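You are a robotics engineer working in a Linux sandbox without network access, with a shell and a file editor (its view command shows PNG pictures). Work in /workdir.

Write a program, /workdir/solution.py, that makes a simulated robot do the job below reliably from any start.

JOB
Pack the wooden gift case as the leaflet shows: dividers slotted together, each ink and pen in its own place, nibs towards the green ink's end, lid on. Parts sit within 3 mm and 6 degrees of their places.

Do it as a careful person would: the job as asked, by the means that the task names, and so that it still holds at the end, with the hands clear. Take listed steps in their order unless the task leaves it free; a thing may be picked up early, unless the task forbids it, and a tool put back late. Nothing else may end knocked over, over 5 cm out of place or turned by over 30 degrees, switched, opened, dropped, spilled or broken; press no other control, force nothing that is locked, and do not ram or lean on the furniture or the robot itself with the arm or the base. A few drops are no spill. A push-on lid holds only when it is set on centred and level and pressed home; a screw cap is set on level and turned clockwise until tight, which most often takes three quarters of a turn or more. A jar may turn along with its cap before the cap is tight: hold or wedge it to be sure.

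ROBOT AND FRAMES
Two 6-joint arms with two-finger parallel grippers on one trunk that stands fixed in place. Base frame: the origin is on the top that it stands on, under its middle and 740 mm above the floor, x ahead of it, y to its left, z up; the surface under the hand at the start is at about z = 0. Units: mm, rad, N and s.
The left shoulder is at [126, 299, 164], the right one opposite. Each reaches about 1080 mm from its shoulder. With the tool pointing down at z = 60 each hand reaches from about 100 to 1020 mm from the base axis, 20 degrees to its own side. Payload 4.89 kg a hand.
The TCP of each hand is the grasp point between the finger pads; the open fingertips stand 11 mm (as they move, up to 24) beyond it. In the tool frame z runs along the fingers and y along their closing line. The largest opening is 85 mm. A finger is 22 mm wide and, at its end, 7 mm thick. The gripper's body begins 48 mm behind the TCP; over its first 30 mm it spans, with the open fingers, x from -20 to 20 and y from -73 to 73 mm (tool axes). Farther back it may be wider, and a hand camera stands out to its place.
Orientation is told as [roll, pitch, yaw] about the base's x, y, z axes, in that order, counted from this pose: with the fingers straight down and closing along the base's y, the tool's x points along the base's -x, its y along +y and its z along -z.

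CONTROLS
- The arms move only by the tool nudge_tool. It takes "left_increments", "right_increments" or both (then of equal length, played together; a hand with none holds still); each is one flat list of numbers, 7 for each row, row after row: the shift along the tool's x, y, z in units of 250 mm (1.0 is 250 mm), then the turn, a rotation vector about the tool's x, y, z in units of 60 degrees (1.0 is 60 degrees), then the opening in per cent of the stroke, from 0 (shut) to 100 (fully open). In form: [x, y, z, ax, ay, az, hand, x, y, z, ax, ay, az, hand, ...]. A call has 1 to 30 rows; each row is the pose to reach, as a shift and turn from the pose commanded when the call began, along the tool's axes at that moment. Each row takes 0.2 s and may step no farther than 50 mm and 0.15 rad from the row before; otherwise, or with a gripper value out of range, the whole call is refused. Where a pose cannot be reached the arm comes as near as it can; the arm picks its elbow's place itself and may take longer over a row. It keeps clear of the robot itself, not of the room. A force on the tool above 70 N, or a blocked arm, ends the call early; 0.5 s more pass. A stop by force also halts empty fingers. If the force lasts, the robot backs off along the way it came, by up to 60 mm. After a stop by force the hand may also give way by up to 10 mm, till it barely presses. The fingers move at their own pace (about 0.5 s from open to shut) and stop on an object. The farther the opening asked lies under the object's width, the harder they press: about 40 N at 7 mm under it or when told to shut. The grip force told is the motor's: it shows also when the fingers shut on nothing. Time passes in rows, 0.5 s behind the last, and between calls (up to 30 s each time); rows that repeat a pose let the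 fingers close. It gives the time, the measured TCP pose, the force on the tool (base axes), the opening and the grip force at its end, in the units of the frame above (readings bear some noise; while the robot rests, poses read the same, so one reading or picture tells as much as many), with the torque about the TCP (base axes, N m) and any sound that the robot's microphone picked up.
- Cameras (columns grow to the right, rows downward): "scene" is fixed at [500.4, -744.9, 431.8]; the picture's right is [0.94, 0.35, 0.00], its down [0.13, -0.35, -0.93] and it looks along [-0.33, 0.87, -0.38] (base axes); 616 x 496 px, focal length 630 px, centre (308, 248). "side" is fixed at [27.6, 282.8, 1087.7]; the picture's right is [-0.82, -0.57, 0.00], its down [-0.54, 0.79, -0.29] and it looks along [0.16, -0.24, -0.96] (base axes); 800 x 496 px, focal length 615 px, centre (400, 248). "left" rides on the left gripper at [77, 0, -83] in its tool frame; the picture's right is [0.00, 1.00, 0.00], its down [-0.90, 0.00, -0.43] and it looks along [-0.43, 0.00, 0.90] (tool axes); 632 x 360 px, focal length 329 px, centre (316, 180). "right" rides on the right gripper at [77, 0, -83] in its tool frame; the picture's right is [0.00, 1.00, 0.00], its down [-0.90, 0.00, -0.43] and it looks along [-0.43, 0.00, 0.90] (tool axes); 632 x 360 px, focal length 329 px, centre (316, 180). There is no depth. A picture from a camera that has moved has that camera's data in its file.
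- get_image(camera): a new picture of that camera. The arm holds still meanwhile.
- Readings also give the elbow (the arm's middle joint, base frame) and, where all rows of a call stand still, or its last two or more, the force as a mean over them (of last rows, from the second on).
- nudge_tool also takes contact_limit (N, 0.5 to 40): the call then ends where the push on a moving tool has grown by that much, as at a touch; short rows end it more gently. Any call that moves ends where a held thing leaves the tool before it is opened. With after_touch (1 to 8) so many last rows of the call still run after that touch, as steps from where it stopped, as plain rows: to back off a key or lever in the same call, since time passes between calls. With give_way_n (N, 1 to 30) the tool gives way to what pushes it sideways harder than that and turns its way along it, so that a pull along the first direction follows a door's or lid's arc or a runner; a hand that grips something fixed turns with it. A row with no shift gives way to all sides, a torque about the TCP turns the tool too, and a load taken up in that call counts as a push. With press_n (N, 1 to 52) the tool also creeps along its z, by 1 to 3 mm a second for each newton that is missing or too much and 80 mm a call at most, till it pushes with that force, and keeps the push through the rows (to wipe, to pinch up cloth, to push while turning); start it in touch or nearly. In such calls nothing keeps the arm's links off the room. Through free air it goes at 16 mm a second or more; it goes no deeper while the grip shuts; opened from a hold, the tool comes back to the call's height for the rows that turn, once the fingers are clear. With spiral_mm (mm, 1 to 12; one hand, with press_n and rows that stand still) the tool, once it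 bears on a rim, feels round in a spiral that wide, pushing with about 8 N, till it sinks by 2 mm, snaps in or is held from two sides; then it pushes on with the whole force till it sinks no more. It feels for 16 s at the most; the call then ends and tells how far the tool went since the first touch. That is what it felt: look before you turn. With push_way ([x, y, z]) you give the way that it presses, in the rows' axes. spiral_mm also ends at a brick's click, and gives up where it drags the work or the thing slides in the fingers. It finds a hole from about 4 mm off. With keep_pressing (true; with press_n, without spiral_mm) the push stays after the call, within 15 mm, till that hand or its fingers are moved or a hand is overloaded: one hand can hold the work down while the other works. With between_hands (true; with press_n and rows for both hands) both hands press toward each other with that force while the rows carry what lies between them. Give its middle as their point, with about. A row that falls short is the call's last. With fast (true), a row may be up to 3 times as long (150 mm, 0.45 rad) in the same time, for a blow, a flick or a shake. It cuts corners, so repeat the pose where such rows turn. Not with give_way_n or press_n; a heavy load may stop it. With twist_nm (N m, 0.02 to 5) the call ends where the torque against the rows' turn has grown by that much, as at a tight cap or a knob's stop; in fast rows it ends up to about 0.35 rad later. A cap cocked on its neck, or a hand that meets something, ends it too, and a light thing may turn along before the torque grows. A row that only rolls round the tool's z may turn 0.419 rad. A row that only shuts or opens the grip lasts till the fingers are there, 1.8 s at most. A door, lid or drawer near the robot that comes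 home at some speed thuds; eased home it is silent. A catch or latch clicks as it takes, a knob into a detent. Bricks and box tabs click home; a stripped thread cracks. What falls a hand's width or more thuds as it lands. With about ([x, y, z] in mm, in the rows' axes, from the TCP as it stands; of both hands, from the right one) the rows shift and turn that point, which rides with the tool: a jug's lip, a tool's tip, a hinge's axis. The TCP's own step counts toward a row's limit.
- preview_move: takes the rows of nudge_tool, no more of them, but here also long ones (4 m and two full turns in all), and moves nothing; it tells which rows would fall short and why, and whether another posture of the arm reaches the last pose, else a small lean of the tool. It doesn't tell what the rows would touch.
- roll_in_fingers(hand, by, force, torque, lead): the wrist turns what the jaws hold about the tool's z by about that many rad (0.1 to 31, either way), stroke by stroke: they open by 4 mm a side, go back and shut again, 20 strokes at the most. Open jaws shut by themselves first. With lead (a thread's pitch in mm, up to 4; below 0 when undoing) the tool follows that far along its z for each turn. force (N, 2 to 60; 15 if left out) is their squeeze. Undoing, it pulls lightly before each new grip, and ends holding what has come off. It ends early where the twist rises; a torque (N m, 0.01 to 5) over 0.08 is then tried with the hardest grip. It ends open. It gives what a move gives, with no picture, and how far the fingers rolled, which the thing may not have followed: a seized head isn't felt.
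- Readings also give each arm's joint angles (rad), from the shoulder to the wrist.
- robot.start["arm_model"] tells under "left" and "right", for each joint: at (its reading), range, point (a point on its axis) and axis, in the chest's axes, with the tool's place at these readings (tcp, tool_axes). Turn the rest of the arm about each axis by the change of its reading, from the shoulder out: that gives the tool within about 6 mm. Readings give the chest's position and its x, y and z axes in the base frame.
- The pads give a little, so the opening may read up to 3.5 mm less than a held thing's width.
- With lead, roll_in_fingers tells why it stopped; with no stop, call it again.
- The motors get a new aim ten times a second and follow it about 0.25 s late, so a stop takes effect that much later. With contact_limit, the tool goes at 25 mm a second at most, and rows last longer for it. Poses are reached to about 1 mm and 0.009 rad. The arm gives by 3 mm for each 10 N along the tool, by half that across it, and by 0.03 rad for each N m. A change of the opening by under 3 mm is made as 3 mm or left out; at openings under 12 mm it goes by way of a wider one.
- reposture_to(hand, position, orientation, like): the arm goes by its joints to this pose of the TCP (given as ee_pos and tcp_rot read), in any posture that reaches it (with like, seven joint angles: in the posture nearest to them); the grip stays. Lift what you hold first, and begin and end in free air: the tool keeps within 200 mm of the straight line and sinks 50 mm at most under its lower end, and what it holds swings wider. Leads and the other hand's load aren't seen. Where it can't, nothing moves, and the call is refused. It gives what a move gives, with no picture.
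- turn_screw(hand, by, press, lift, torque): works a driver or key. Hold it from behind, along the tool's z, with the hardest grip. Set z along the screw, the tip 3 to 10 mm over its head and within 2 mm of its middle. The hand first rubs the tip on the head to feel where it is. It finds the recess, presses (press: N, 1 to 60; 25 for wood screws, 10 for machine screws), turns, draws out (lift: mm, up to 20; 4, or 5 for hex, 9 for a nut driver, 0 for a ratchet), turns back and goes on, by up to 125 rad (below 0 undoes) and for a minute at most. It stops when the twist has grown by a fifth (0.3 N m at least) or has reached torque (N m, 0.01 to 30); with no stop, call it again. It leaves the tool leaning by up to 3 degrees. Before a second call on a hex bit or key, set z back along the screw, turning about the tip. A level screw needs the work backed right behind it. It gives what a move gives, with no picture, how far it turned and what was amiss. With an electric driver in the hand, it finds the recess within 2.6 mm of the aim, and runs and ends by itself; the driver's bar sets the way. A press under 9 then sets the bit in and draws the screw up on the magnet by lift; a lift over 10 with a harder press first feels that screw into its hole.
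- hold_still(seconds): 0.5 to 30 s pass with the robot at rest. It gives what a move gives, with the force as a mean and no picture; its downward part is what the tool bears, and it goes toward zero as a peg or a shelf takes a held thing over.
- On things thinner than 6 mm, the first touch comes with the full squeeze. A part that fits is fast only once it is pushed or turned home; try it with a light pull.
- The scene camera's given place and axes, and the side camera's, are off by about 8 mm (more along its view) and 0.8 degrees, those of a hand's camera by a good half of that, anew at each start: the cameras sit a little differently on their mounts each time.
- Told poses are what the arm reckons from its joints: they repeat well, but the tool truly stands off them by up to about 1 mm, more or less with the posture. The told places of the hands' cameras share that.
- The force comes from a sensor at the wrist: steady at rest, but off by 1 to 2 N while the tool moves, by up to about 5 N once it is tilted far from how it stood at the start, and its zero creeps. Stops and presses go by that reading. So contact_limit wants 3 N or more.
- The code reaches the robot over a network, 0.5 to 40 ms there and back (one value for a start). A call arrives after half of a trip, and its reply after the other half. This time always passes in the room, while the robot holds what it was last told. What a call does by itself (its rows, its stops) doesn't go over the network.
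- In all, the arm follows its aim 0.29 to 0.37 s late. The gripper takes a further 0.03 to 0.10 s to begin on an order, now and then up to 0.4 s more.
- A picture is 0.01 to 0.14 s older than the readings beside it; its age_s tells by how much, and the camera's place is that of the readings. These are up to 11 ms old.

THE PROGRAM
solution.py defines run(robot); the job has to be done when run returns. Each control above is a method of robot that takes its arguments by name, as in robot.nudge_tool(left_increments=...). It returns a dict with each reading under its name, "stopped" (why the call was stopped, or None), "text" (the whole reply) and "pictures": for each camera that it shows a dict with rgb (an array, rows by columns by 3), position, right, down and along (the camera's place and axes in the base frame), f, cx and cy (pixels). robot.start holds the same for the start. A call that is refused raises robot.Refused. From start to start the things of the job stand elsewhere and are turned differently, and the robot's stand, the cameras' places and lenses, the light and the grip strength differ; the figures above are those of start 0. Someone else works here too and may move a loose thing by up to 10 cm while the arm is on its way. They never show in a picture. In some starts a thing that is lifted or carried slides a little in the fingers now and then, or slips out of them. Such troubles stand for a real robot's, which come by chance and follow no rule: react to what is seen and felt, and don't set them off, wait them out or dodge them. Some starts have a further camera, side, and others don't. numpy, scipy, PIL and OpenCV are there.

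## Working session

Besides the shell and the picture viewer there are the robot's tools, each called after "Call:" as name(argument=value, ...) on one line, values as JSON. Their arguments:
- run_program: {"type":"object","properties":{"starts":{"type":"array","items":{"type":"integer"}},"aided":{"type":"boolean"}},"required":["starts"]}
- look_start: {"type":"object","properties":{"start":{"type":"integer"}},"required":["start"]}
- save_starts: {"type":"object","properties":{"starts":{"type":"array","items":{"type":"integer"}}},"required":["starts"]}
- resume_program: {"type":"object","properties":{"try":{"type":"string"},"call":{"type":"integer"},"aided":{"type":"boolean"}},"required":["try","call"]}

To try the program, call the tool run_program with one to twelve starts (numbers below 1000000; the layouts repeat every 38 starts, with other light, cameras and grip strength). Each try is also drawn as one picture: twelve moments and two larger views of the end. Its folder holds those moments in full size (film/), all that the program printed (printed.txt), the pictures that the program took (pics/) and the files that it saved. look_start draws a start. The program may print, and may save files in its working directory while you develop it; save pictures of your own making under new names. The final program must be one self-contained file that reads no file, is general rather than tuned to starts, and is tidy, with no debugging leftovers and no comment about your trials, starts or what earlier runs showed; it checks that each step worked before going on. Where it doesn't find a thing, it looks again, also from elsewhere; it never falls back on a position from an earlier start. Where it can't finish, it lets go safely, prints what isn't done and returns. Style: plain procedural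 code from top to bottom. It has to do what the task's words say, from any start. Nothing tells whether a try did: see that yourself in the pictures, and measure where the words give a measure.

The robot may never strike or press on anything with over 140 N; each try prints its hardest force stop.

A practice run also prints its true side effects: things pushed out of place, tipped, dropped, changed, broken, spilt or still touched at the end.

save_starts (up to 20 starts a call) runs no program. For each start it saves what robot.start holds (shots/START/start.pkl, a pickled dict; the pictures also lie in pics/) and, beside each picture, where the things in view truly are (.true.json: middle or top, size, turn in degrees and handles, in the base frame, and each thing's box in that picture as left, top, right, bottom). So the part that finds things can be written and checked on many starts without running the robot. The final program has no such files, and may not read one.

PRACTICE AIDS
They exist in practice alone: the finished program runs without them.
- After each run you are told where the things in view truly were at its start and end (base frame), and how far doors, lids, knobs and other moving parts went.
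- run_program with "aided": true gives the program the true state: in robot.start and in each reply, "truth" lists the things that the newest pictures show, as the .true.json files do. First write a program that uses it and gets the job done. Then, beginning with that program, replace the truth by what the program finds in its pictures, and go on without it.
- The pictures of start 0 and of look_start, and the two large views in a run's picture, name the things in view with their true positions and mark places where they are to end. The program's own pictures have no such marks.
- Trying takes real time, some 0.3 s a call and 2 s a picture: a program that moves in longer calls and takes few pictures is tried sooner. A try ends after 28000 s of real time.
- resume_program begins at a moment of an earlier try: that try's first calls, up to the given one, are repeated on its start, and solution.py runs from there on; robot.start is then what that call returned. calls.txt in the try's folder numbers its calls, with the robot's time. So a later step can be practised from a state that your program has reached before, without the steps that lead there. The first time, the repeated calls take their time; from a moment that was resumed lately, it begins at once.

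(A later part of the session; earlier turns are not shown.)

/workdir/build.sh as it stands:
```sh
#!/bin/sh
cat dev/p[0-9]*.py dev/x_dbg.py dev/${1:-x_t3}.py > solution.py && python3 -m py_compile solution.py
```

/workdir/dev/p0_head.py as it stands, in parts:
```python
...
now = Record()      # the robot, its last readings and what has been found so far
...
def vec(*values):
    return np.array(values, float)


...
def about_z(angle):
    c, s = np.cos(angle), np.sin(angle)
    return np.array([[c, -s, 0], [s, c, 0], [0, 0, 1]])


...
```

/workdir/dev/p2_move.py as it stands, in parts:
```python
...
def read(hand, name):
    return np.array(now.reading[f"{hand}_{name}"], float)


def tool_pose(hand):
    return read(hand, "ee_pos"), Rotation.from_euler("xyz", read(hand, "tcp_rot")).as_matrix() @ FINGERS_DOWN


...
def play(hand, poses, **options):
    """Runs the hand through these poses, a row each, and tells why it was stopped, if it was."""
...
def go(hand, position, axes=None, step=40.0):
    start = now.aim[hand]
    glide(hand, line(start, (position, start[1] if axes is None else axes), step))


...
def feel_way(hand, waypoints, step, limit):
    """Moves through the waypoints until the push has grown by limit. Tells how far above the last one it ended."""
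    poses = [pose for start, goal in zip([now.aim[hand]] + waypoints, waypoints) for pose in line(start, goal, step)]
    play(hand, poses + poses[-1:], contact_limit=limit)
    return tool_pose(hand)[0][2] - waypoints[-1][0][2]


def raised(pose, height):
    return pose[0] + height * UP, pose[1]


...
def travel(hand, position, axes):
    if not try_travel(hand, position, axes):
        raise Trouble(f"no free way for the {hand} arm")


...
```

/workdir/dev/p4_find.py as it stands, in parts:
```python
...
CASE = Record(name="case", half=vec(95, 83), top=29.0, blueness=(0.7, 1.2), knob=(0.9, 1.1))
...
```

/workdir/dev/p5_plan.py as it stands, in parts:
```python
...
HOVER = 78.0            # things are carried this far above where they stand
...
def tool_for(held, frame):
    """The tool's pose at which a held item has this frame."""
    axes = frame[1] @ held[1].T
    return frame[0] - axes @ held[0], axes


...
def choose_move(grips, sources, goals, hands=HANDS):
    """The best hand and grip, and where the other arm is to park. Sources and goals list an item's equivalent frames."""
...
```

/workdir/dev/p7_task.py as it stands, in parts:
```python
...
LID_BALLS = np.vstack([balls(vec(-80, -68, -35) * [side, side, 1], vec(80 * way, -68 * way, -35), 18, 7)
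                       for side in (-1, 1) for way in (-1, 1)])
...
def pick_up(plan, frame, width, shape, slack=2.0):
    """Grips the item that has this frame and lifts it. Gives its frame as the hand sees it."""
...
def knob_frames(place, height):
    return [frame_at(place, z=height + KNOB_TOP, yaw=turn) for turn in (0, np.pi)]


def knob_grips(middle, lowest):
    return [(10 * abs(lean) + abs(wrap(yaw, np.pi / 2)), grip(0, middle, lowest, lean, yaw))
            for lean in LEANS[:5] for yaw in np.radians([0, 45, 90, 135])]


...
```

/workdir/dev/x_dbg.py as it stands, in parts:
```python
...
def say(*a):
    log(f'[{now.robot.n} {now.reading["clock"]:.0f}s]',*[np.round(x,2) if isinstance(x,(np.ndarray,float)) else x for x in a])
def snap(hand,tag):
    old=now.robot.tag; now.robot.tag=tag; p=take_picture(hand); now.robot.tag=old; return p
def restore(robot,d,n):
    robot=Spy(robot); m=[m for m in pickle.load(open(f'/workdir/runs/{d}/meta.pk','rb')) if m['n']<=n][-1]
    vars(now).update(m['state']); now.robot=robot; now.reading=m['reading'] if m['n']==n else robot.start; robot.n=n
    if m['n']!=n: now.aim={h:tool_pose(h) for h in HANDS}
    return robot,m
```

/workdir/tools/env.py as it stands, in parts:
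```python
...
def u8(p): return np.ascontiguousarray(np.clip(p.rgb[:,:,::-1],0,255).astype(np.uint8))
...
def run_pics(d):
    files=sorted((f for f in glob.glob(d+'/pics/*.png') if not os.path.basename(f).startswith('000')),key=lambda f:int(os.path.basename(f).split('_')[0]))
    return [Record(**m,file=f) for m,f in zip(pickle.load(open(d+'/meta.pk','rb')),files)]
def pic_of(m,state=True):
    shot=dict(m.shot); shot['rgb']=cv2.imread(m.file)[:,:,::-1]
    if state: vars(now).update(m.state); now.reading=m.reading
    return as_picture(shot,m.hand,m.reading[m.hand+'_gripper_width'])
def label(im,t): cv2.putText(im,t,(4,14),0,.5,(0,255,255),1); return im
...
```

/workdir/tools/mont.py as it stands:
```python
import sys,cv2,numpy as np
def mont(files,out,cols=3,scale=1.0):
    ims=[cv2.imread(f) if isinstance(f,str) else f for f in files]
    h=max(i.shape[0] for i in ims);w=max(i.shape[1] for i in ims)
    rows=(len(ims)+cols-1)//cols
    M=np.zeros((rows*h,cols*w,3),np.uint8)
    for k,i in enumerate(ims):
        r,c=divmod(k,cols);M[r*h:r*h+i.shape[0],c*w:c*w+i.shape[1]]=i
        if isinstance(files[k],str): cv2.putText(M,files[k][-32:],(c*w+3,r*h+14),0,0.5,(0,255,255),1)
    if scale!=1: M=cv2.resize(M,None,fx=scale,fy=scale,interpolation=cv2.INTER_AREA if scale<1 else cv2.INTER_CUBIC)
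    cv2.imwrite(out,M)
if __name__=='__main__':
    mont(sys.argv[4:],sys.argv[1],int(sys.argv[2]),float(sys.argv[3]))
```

View /workdir/view/v1.png

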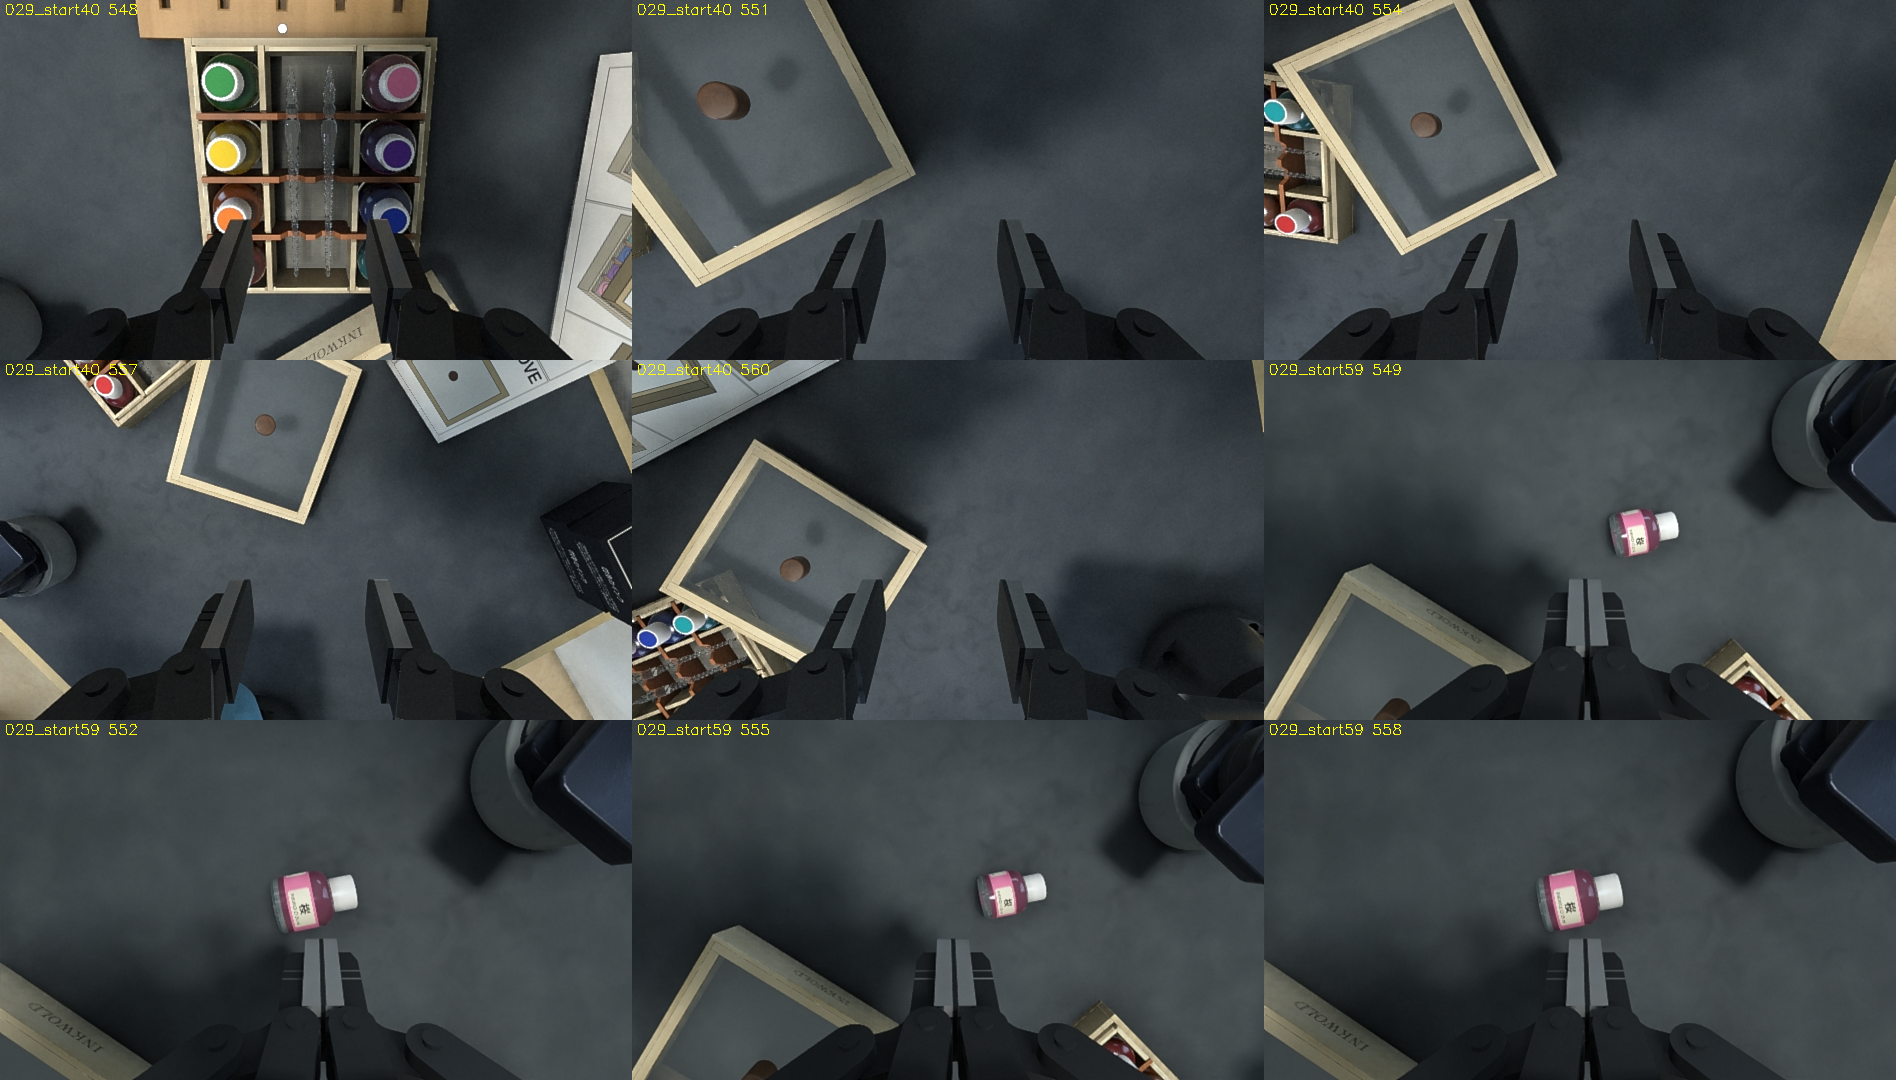

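```bash
cd /workdir && cat > /tmp/v1.py <<'E'
exec(open('/workdir/tools/env.py').read())
ims=[]
for d in ('029_start62','029_start71'):
    M=[m for m in run_pics('/workdir/runs/'+d) if m.tag=='set_lid']
    for m in M:
        p=pic_of(m); T=[k for k in m.truth if 'case' in k['name'] or 'lid' in k['name']]
        print(d,m.n,'case',now.case[:2].round(1),np.degrees(now.case[2]).round(1),'lid',now.lid[:2].round(1),np.degrees(now.lid[2]).round(1),[(k['name'][-4:],k['centre'],k['yaw'],k['tilt']) for k in T])
        ims.append(label(u8(p),f'{d} {m.n}'))
while len(ims)%3: ims.append(ims[0]*0)
rows=[np.hstack(ims[i:i+3]) for i in range(0,len(ims),3)]
cv2.imwrite('/workdir/view/v1.png',np.vstack(rows))
E
python3 /tmp/v1.py; sed -n '478,490p' runs/029_start62/calls.txt | cut -c1-200; grep -c SLID runs/029_start*/log.txt
```

```text
029_start62 466 case [354.1 -34.8] 94.2 lid [ 493.3 -353.3] 97.8 [('case', [355.0, -36.0, 18.0], 94.0, 0)]
029_start62 470 case [354.5 -34.7] 94.2 lid [ 493.3 -353.3] 97.8 [('case', [355.0, -36.0, 18.0], 94.0, 0)]
029_start62 473 case [354.5 -34.7] 94.2 lid [ 495.7 -349.9] 97.8 [('case', [355.0, -36.0, 18.0], 94.0, 0)]
029_start62 507 case [354.5 -34.7] 94.2 lid [ 495.7 -349.9] 97.8 [('case', [355.0, -36.0, 18.0], 94.0, 0)]
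029_start62 511 case [354.7 -34.6] 94.2 lid [ 495.7 -349.9] 97.8 [('case', [355.0, -36.0, 18.0], 94.0, 0)]
029_start62 514 case [354.7 -34.6] 94.2 lid [ 496.3 -350.1] 96.1 [('case', [355.0, -36.0, 18.0], 94.0, 0)]
029_start71 510 case [188.8 114.1] 177.0 lid [ 458.7 -264.6] 15.6 [('case', [188.0, 113.0, 18.0], -3.0, 0)]
029_start71 514 case [188.7 114.3] 177.0 lid [ 458.7 -264.6] 15.6 [('case', [188.0, 113.0, 18.0], -3.0, 0)]
029_start71 517 case [188.7 114.3] 177.0 lid [ 456.3 -265.6] 15.7 [('case', [188.0, 113.0, 18.0], -3.0, 0)]
029_start71 551 case [188.7 114.3] 177.0 lid [ 456.3 -265.6] 15.7 [('case', [188.0, 114.0, 18.0], -3.0, 0)]
029_start71 555 case [188.9 114.2] 177.0 lid [ 456.3 -265.6] 15.7 [('case', [188.0, 114.0, 18.0], -3.0, 0)]
029_start71 558 case [188.9 114.2] 177.0 lid [ 456.9 -265.7] 14.9 [('case', [188.0, 114.0, 18.0], -3.0, 0)]
029_start71 592 case [188.9 114.2] 177.0 lid [ 456.9 -265.7] 14.9 [('case', [189.0, 114.0, 18.0], -3.0, 0)]
029_start71 596 case [189.  114.5] 177.0 lid [ 456.9 -265.7] 14.9 [('case', [189.0, 114.0, 18.0], -3.0, 0)]
029_start71 599 case [189.  114.5] 177.0 lid [ 457.1 -266.8] 15.1 [('case', [189.0, 114.0, 18.0], -3.0, 0)]
478 694.0 s preview_move
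479 699.1 s nudge_tool
480 700.4 s nudge_tool
481 701.6 s nudge_tool
482 705.7 s nudge_tool
483 707.2 s nudge_tool
484 709.5 s nudge_tool
485 709.5 s preview_move
486 710.8 s nudge_tool
487 712.3 s nudge_tool
488 716.1 s nudge_tool
489 717.4 s nudge_tool
490 719.7 s nudge_tool
runs/029_start38/log.txt:0
runs/029_start40/log.txt:2
runs/029_start45/log.txt:1
runs/029_start46/log.txt:0
runs/029_start50/log.txt:2
runs/029_start52/log.txt:3
runs/029_start59/log.txt:8
runs/029_start62/log.txt:2
runs/029_start63/log.txt:5
runs/029_start66/log.txt:0
runs/029_start68/log.txt:2
runs/029_start71/log.txt:2
```

View /workdir/view/v1.png

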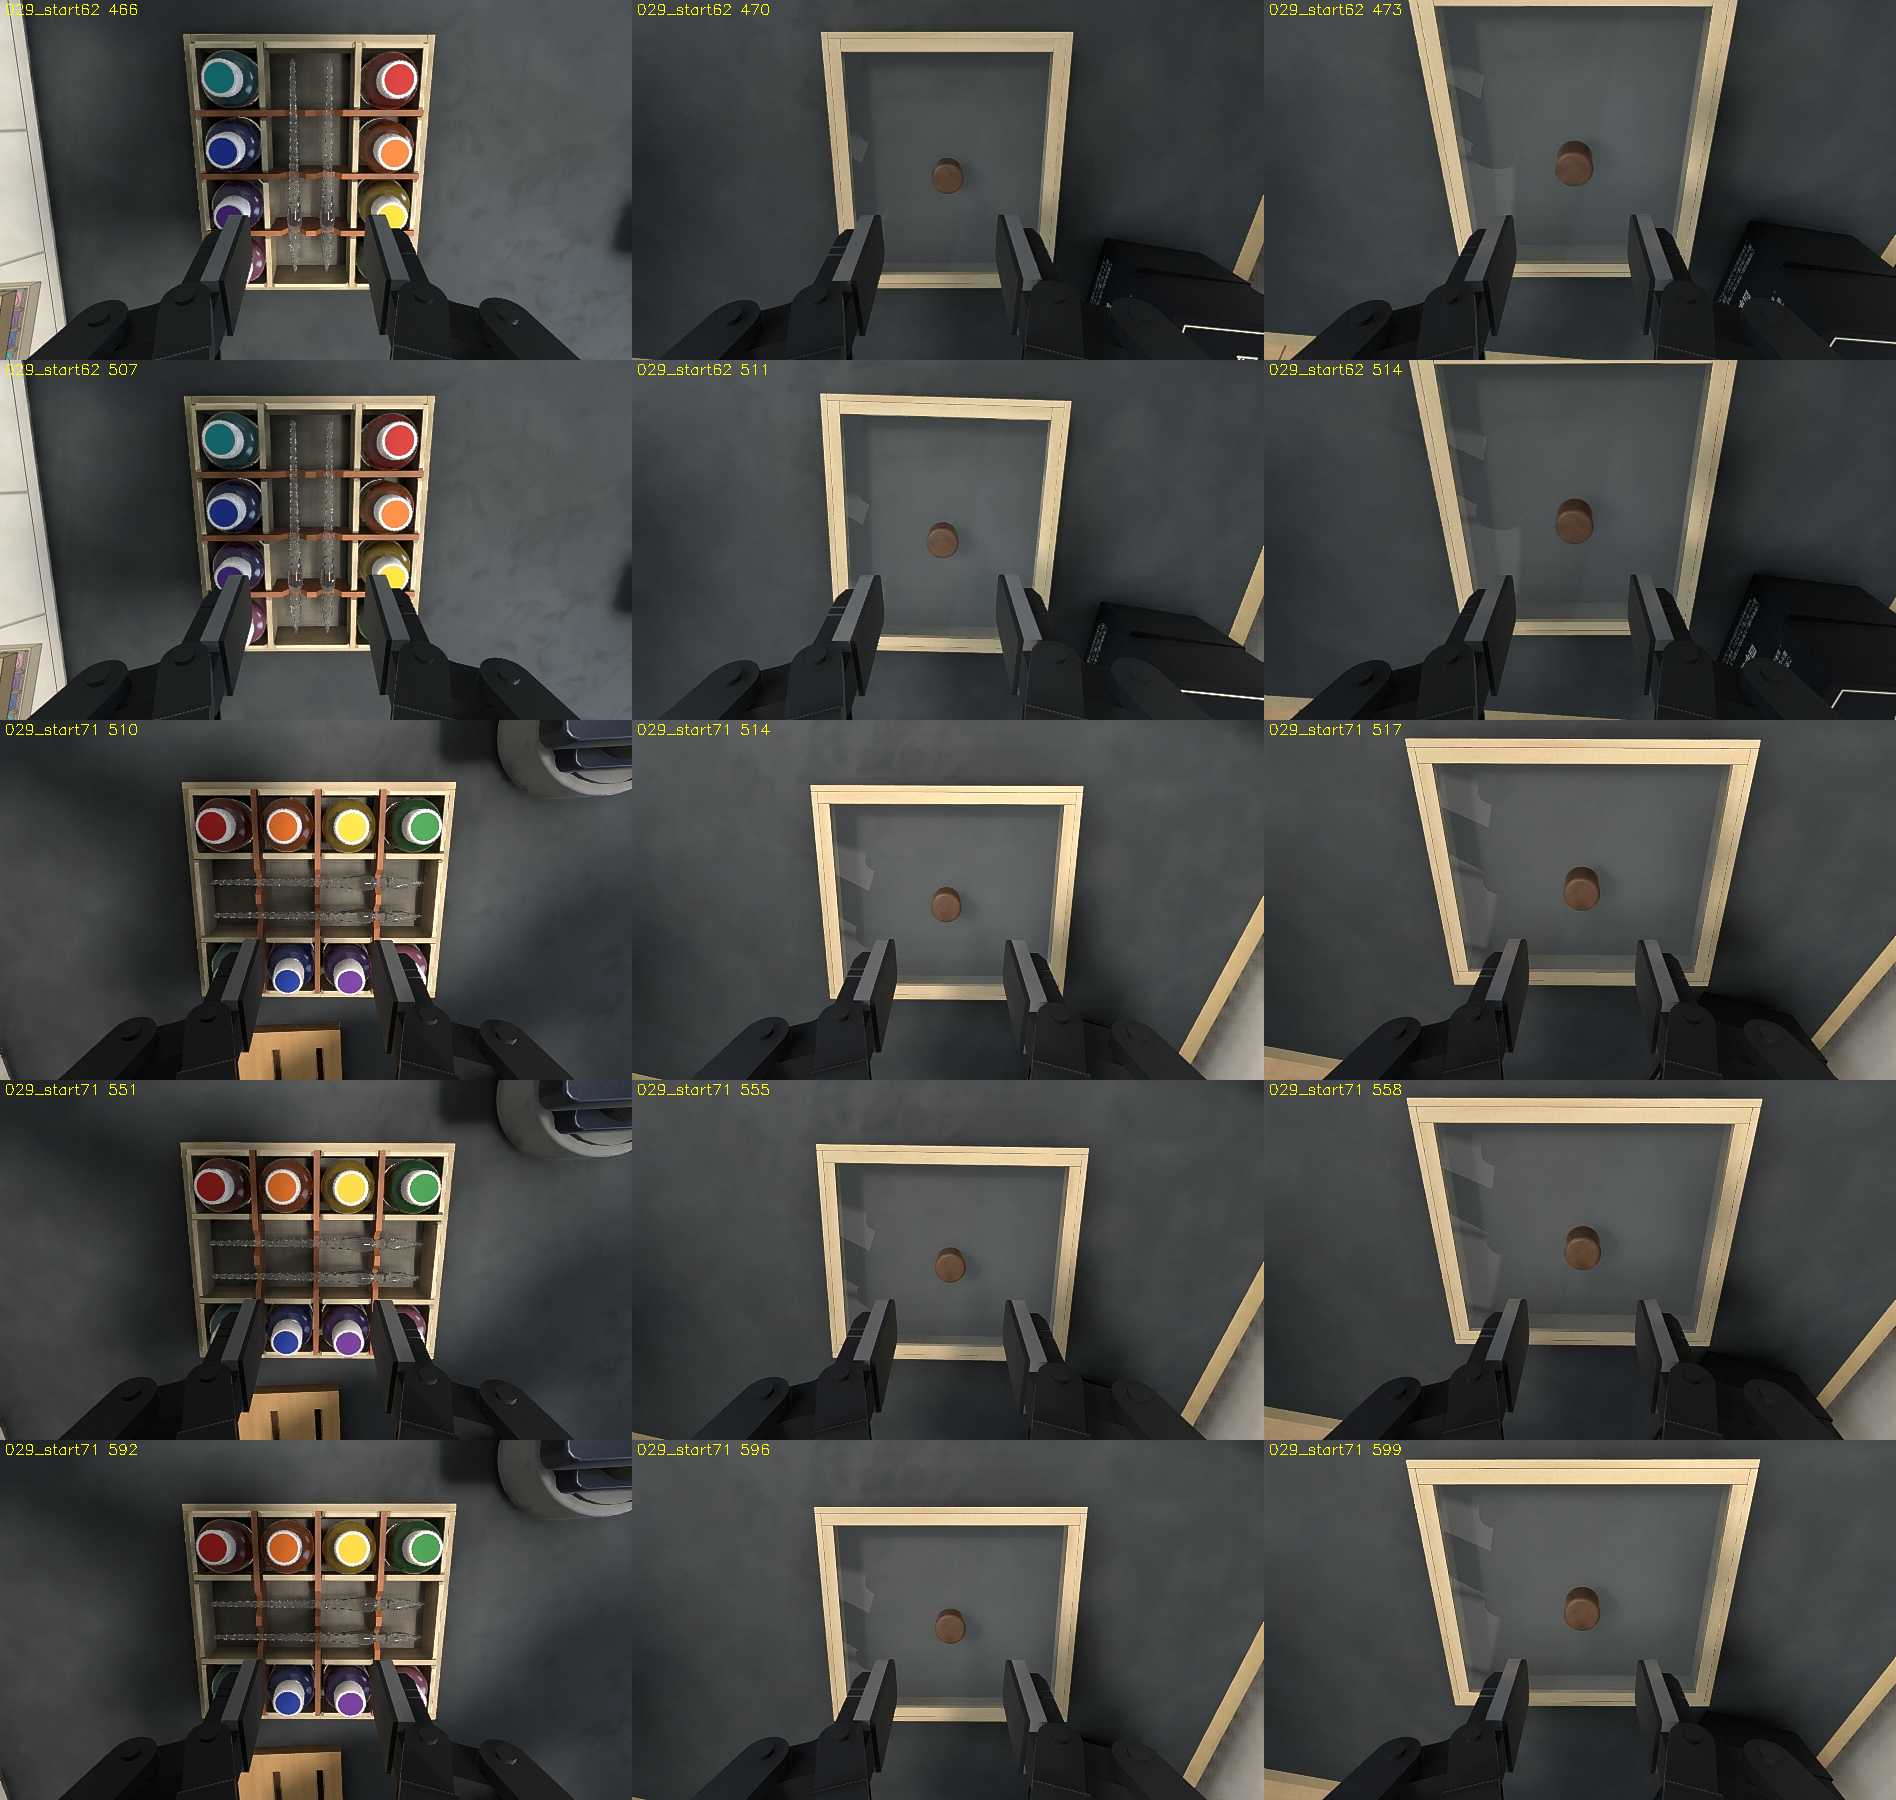

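```bash
cd /workdir && cat > dev/x_r.py <<'E'
def run(robot):
    robot,m=restore(robot,'029_start71',517)
    hand='right'
    plan=choose_move(knob_grips(-7,-16),knob_frames(now.lid,0),knob_frames(now.case,CASE.top),[hand])
    held=pick_up(plan,knob_frames(now.lid,0)[plan.source],22,LID_BALLS)
    for mode in ('spiral','circle'):
      for b in ((0,0,0),(2.5,0,0),(0,2.5,0),(-2,-2,0),(0,0,1.7),(2,-1,-1.2)):
        place=now.case+vec(b[0],b[1],np.radians(b[2]))
        pose=tool_for(held,knob_frames(place,CASE.top)[plan.goal])
        travel(hand,*raised(pose,HOVER-25)); go(hand,*raised(pose,24))
        short=feel_way(hand,[raised(pose,-4)],1.2,12)-4
        P,R=now.aim[hand]
        if mode=='spiral': play(hand,[now.aim[hand]]*2,press_n=12,spiral_mm=4)
        else:
            poses=[(P+min(3,0.5*k+0.5,0.7*(21-k))*vec(np.cos(k*0.9),np.sin(k*0.9),0),about_z(0.035*np.sin(k*2*np.pi/10.5))@R) for k in range(22)]
            play(hand,poses,press_n=8)
        t=now.reading['text']
        say(mode,b,'short',short,'after',tool_pose(hand)[0]-pose[0],read(hand,'force'),now.reading['stopped'],t[:260].replace('\n',' ') if mode=='spiral' else '')
        now.aim[hand]=tool_pose(hand)
        go(hand,*raised(now.aim[hand],HOVER-25),step=8)
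        snap(hand,'held')
        say('case',[(k['centre'],k['yaw']) for k in now.robot.last if 'case' in k['name']])
E
./build.sh x_r
```

```text
(no output)
```

Call:
resume_program(try="029_start71", call=517, aided=true)

```text
start 71: the program ran to its end; ended at 1048 s after 98 calls; force stops 0; side effects: gift lid clear is still touched; picture: runs/030_start71/film.png
truly, at the start (base frame, mm): wooden gift case middle [197.0, 107.0, 18.0], turned -3.0 degrees; long divider middle [315.0, 350.0, 19.0], turned -90.0 degrees; long divider middle [355.0, 350.0, 19.0], turned -90.0 degrees; notched divider middle [195.0, 350.0, 19.0], turned -90.0 degrees; notched divider middle [235.0, 350.0, 19.0], turned -90.0 degrees; notched divider middle [275.0, 350.0, 19.0], turned -90.0 degrees; small red ink bottle middle [113.0, -201.0, 26.0], turned -84.0 degrees; small orange ink bottle middle [190.0, -131.0, 26.0], turned 78.0 degrees; small yellow ink bottle middle [263.0, -69.0, 26.0], turned 144.0 degrees; small green ink bottle middle [251.0, -262.0, 26.0], turned -60.0 degrees; small teal ink bottle middle [193.0, -384.0, 26.0], turned -35.0 degrees; small blue ink bottle middle [405.0, 0.0, 26.0], turned 120.0 degrees; small purple ink bottle middle [329.0, -25.0, 26.0], turned 180.0 degrees; small pink ink bottle middle [401.0, -77.0, 26.0], turned -130.0 degrees; blue gift pen middle [418.0, 390.0, 23.0], turned -90.0 degrees; red gift pen middle [461.0, 408.0, 23.0], turned -98.0 degrees
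truly, at the end (base frame, mm): wooden gift case middle [192.0, 122.0, 18.0], turned -14.0 degrees; long divider middle [200.0, 152.0, 20.0], turned 166.0 degrees; long divider middle [185.0, 91.0, 20.0], turned 166.0 degrees; notched divider middle [235.0, 111.0, 20.0], turned -104.0 degrees; notched divider middle [150.0, 132.0, 20.0], turned -104.0 degrees; notched divider middle [192.0, 121.0, 20.0], turned -104.0 degrees; small red ink bottle middle [244.0, 53.0, 31.0], turned -58.0 degrees; small orange ink bottle middle [201.0, 64.0, 31.0], turned 84.0 degrees; small yellow ink bottle middle [159.0, 75.0, 31.0], turned 171.0 degrees; small green ink bottle middle [115.0, 85.0, 31.0], turned 171.0 degrees; small teal ink bottle middle [269.0, 157.0, 31.0], turned -74.0 degrees; small blue ink bottle middle [225.0, 167.0, 31.0], turned 125.0 degrees; small purple ink bottle middle [182.0, 178.0, 31.0], turned -171.0 degrees; small pink ink bottle middle [143.0, 187.0, 31.0], turned -84.0 degrees; blue gift pen middle [191.0, 109.0, 30.0], turned 166.0 degrees; red gift pen middle [197.0, 134.0, 30.0], turned 166.0 degrees
```

```bash
cd /workdir; cut -c1-420 runs/030_start71/log.txt
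```

```text
PREVIEW 522 every row is in reach
[528 815s] spiral (0, 0, 0) short 2.0 after [ 2.03 -5.6  -1.3 ] [4.1 0.3 8.3] None clock: 815.2 left_ee_pos: [288.0, 392.4, 319.6] left_tcp_rot: [0.0, -0.002, 0.501] left_force: [0.1, -0.1, -0.6] left_mean force: [-0.08, -0.32, -0.42] left_moment: [0.01, 0.02, 0.01] left_gripper_width: 34.4 left_gripper_force: 0.0 left_joint angles: [-0.501,
[530 818s] case [([190.0, 110.0, 18.0], -3.0)]
[536 843s] spiral (2.5, 0, 0) short 1.9 after [-0.47  1.4  -1.8 ] [-4.7 -3.3  6.7] None clock: 843.4 left_ee_pos: [288.0, 392.4, 319.6] left_tcp_rot: [0.0, -0.002, 0.501] left_force: [-0.1, -0.2, -0.7] left_mean force: [-0.13, -0.35, -0.42] left_moment: [0.03, 0.0, 0.01] left_gripper_width: 34.4 left_gripper_force: 0.0 left_joint angles: [-0.501,
[538 846s] case [([191.0, 117.0, 18.0], -4.0)]
[544 872s] spiral (0, 2.5, 0) short 2.3 after [-1.27  0.8  -2.9 ] [-3.2 -5.5  9. ] None clock: 871.5 left_ee_pos: [288.0, 392.4, 319.6] left_tcp_rot: [0.0, -0.002, 0.501] left_force: [-0.3, -0.6, -0.7] left_mean force: [-0.15, -0.42, -0.43] left_moment: [0.07, -0.03, 0.01] left_gripper_width: 34.4 left_gripper_force: 0.0 left_joint angles: [-0.50
[546 874s] case [([187.0, 118.0, 18.0], -5.0)]
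[552 900s] spiral (-2, -2, 0) short 0.1 after [-2.37  8.7  -3.2 ] [-5.7 -0.9  6.3] None clock: 899.7 left_ee_pos: [288.0, 392.4, 319.6] left_tcp_rot: [0.0, -0.002, 0.501] left_force: [-0.5, -0.5, -0.4] left_mean force: [-0.2, -0.41, -0.38] left_moment: [0.06, -0.05, 0.01] left_gripper_width: 34.4 left_gripper_force: 0.0 left_joint angles: [-0.501
[554 902s] case [([184.0, 121.0, 18.0], -6.0)]
  #559 r p[183.5 115.4  86.3] F[0.2 0.5 1. ] M[-0.05  0.04  0.04] w21.7 g40.0 stopped in row 2 (right hand): it sank and bears again, or is held from two sides; the com 
[559 922s] spiral (0, 0, 1.7) short 3.0 after [-5.26  0.7  -3.  ] [0.2 0.5 1. ] stopped in row 2 (right hand): it sank and bears again, or is held from two sides; the commanded pose is now the measured one clock: 921.7 left_ee_pos: [288.0, 392.4, 319.6] left_tcp_rot: [0.0, -0.002, 0.501] left_force: [0.1, -0.4, 0.0] left_mean force: [-0.12, -0.48, -0.39] left_moment: [0.04, 0.02, 0.02] left_gripper_width: 34.4 left_g
[561 924s] case [([182.0, 116.0, 18.0], -6.0)]
[566 949s] spiral (2, -1, -1.2) short 3.7 after [-0.58  6.51 -2.9 ] [ 1.3 -5.   6.3] None clock: 948.9 left_ee_pos: [288.0, 392.4, 319.6] left_tcp_rot: [0.0, -0.002, 0.501] left_force: [-0.2, -0.6, -0.5] left_mean force: [-0.09, -0.55, -0.46] left_moment: [0.08, -0.01, 0.0] left_gripper_width: 34.4 left_gripper_force: 0.0 left_joint angles: [-0.501
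[568 951s] case [([189.0, 121.0, 18.0], -8.0)]
[574 965s] circle (0, 0, 0) short 0.2 after [-0.37  0.7   0.2 ] [-1.8  1.8  7.8] None 
[576 968s] case [([189.0, 123.0, 18.0], -10.0)]
[581 980s] circle (2.5, 0, 0) short 3.0 after [-1.47  0.3   0.3 ] [-4.2  1.1  7.9] None 
[583 983s] case [([191.0, 122.0, 18.0], -10.0)]
[589 997s] circle (0, 2.5, 0) short 0.3 after [-0.57  0.2   0.2 ] [-3.1 -1.6  8.4] None 
[591 999s] case [([189.0, 125.0, 18.0], -11.0)]
[597 1013s] circle (-2, -2, 0) short 0.4 after [0.03 0.   0.2 ] [-0.5 -0.5  8. ] None 
[599 1016s] case [([188.0, 122.0, 18.0], -12.0)]
[605 1030s] circle (0, 0, 1.7) short 3.3 after [ 0.04 -0.1   0.1 ] [-2.8 -1.6  9.1] None 
[607 1032s] case [([189.0, 120.0, 18.0], -11.0)]
[613 1046s] circle (2, -1, -1.2) short 1.7 after [ 0.42 -0.09  0.2 ] [-0.9  0.2  5.3] None 
[615 1048s] case [([192.0, 122.0, 18.0], -14.0)]
```

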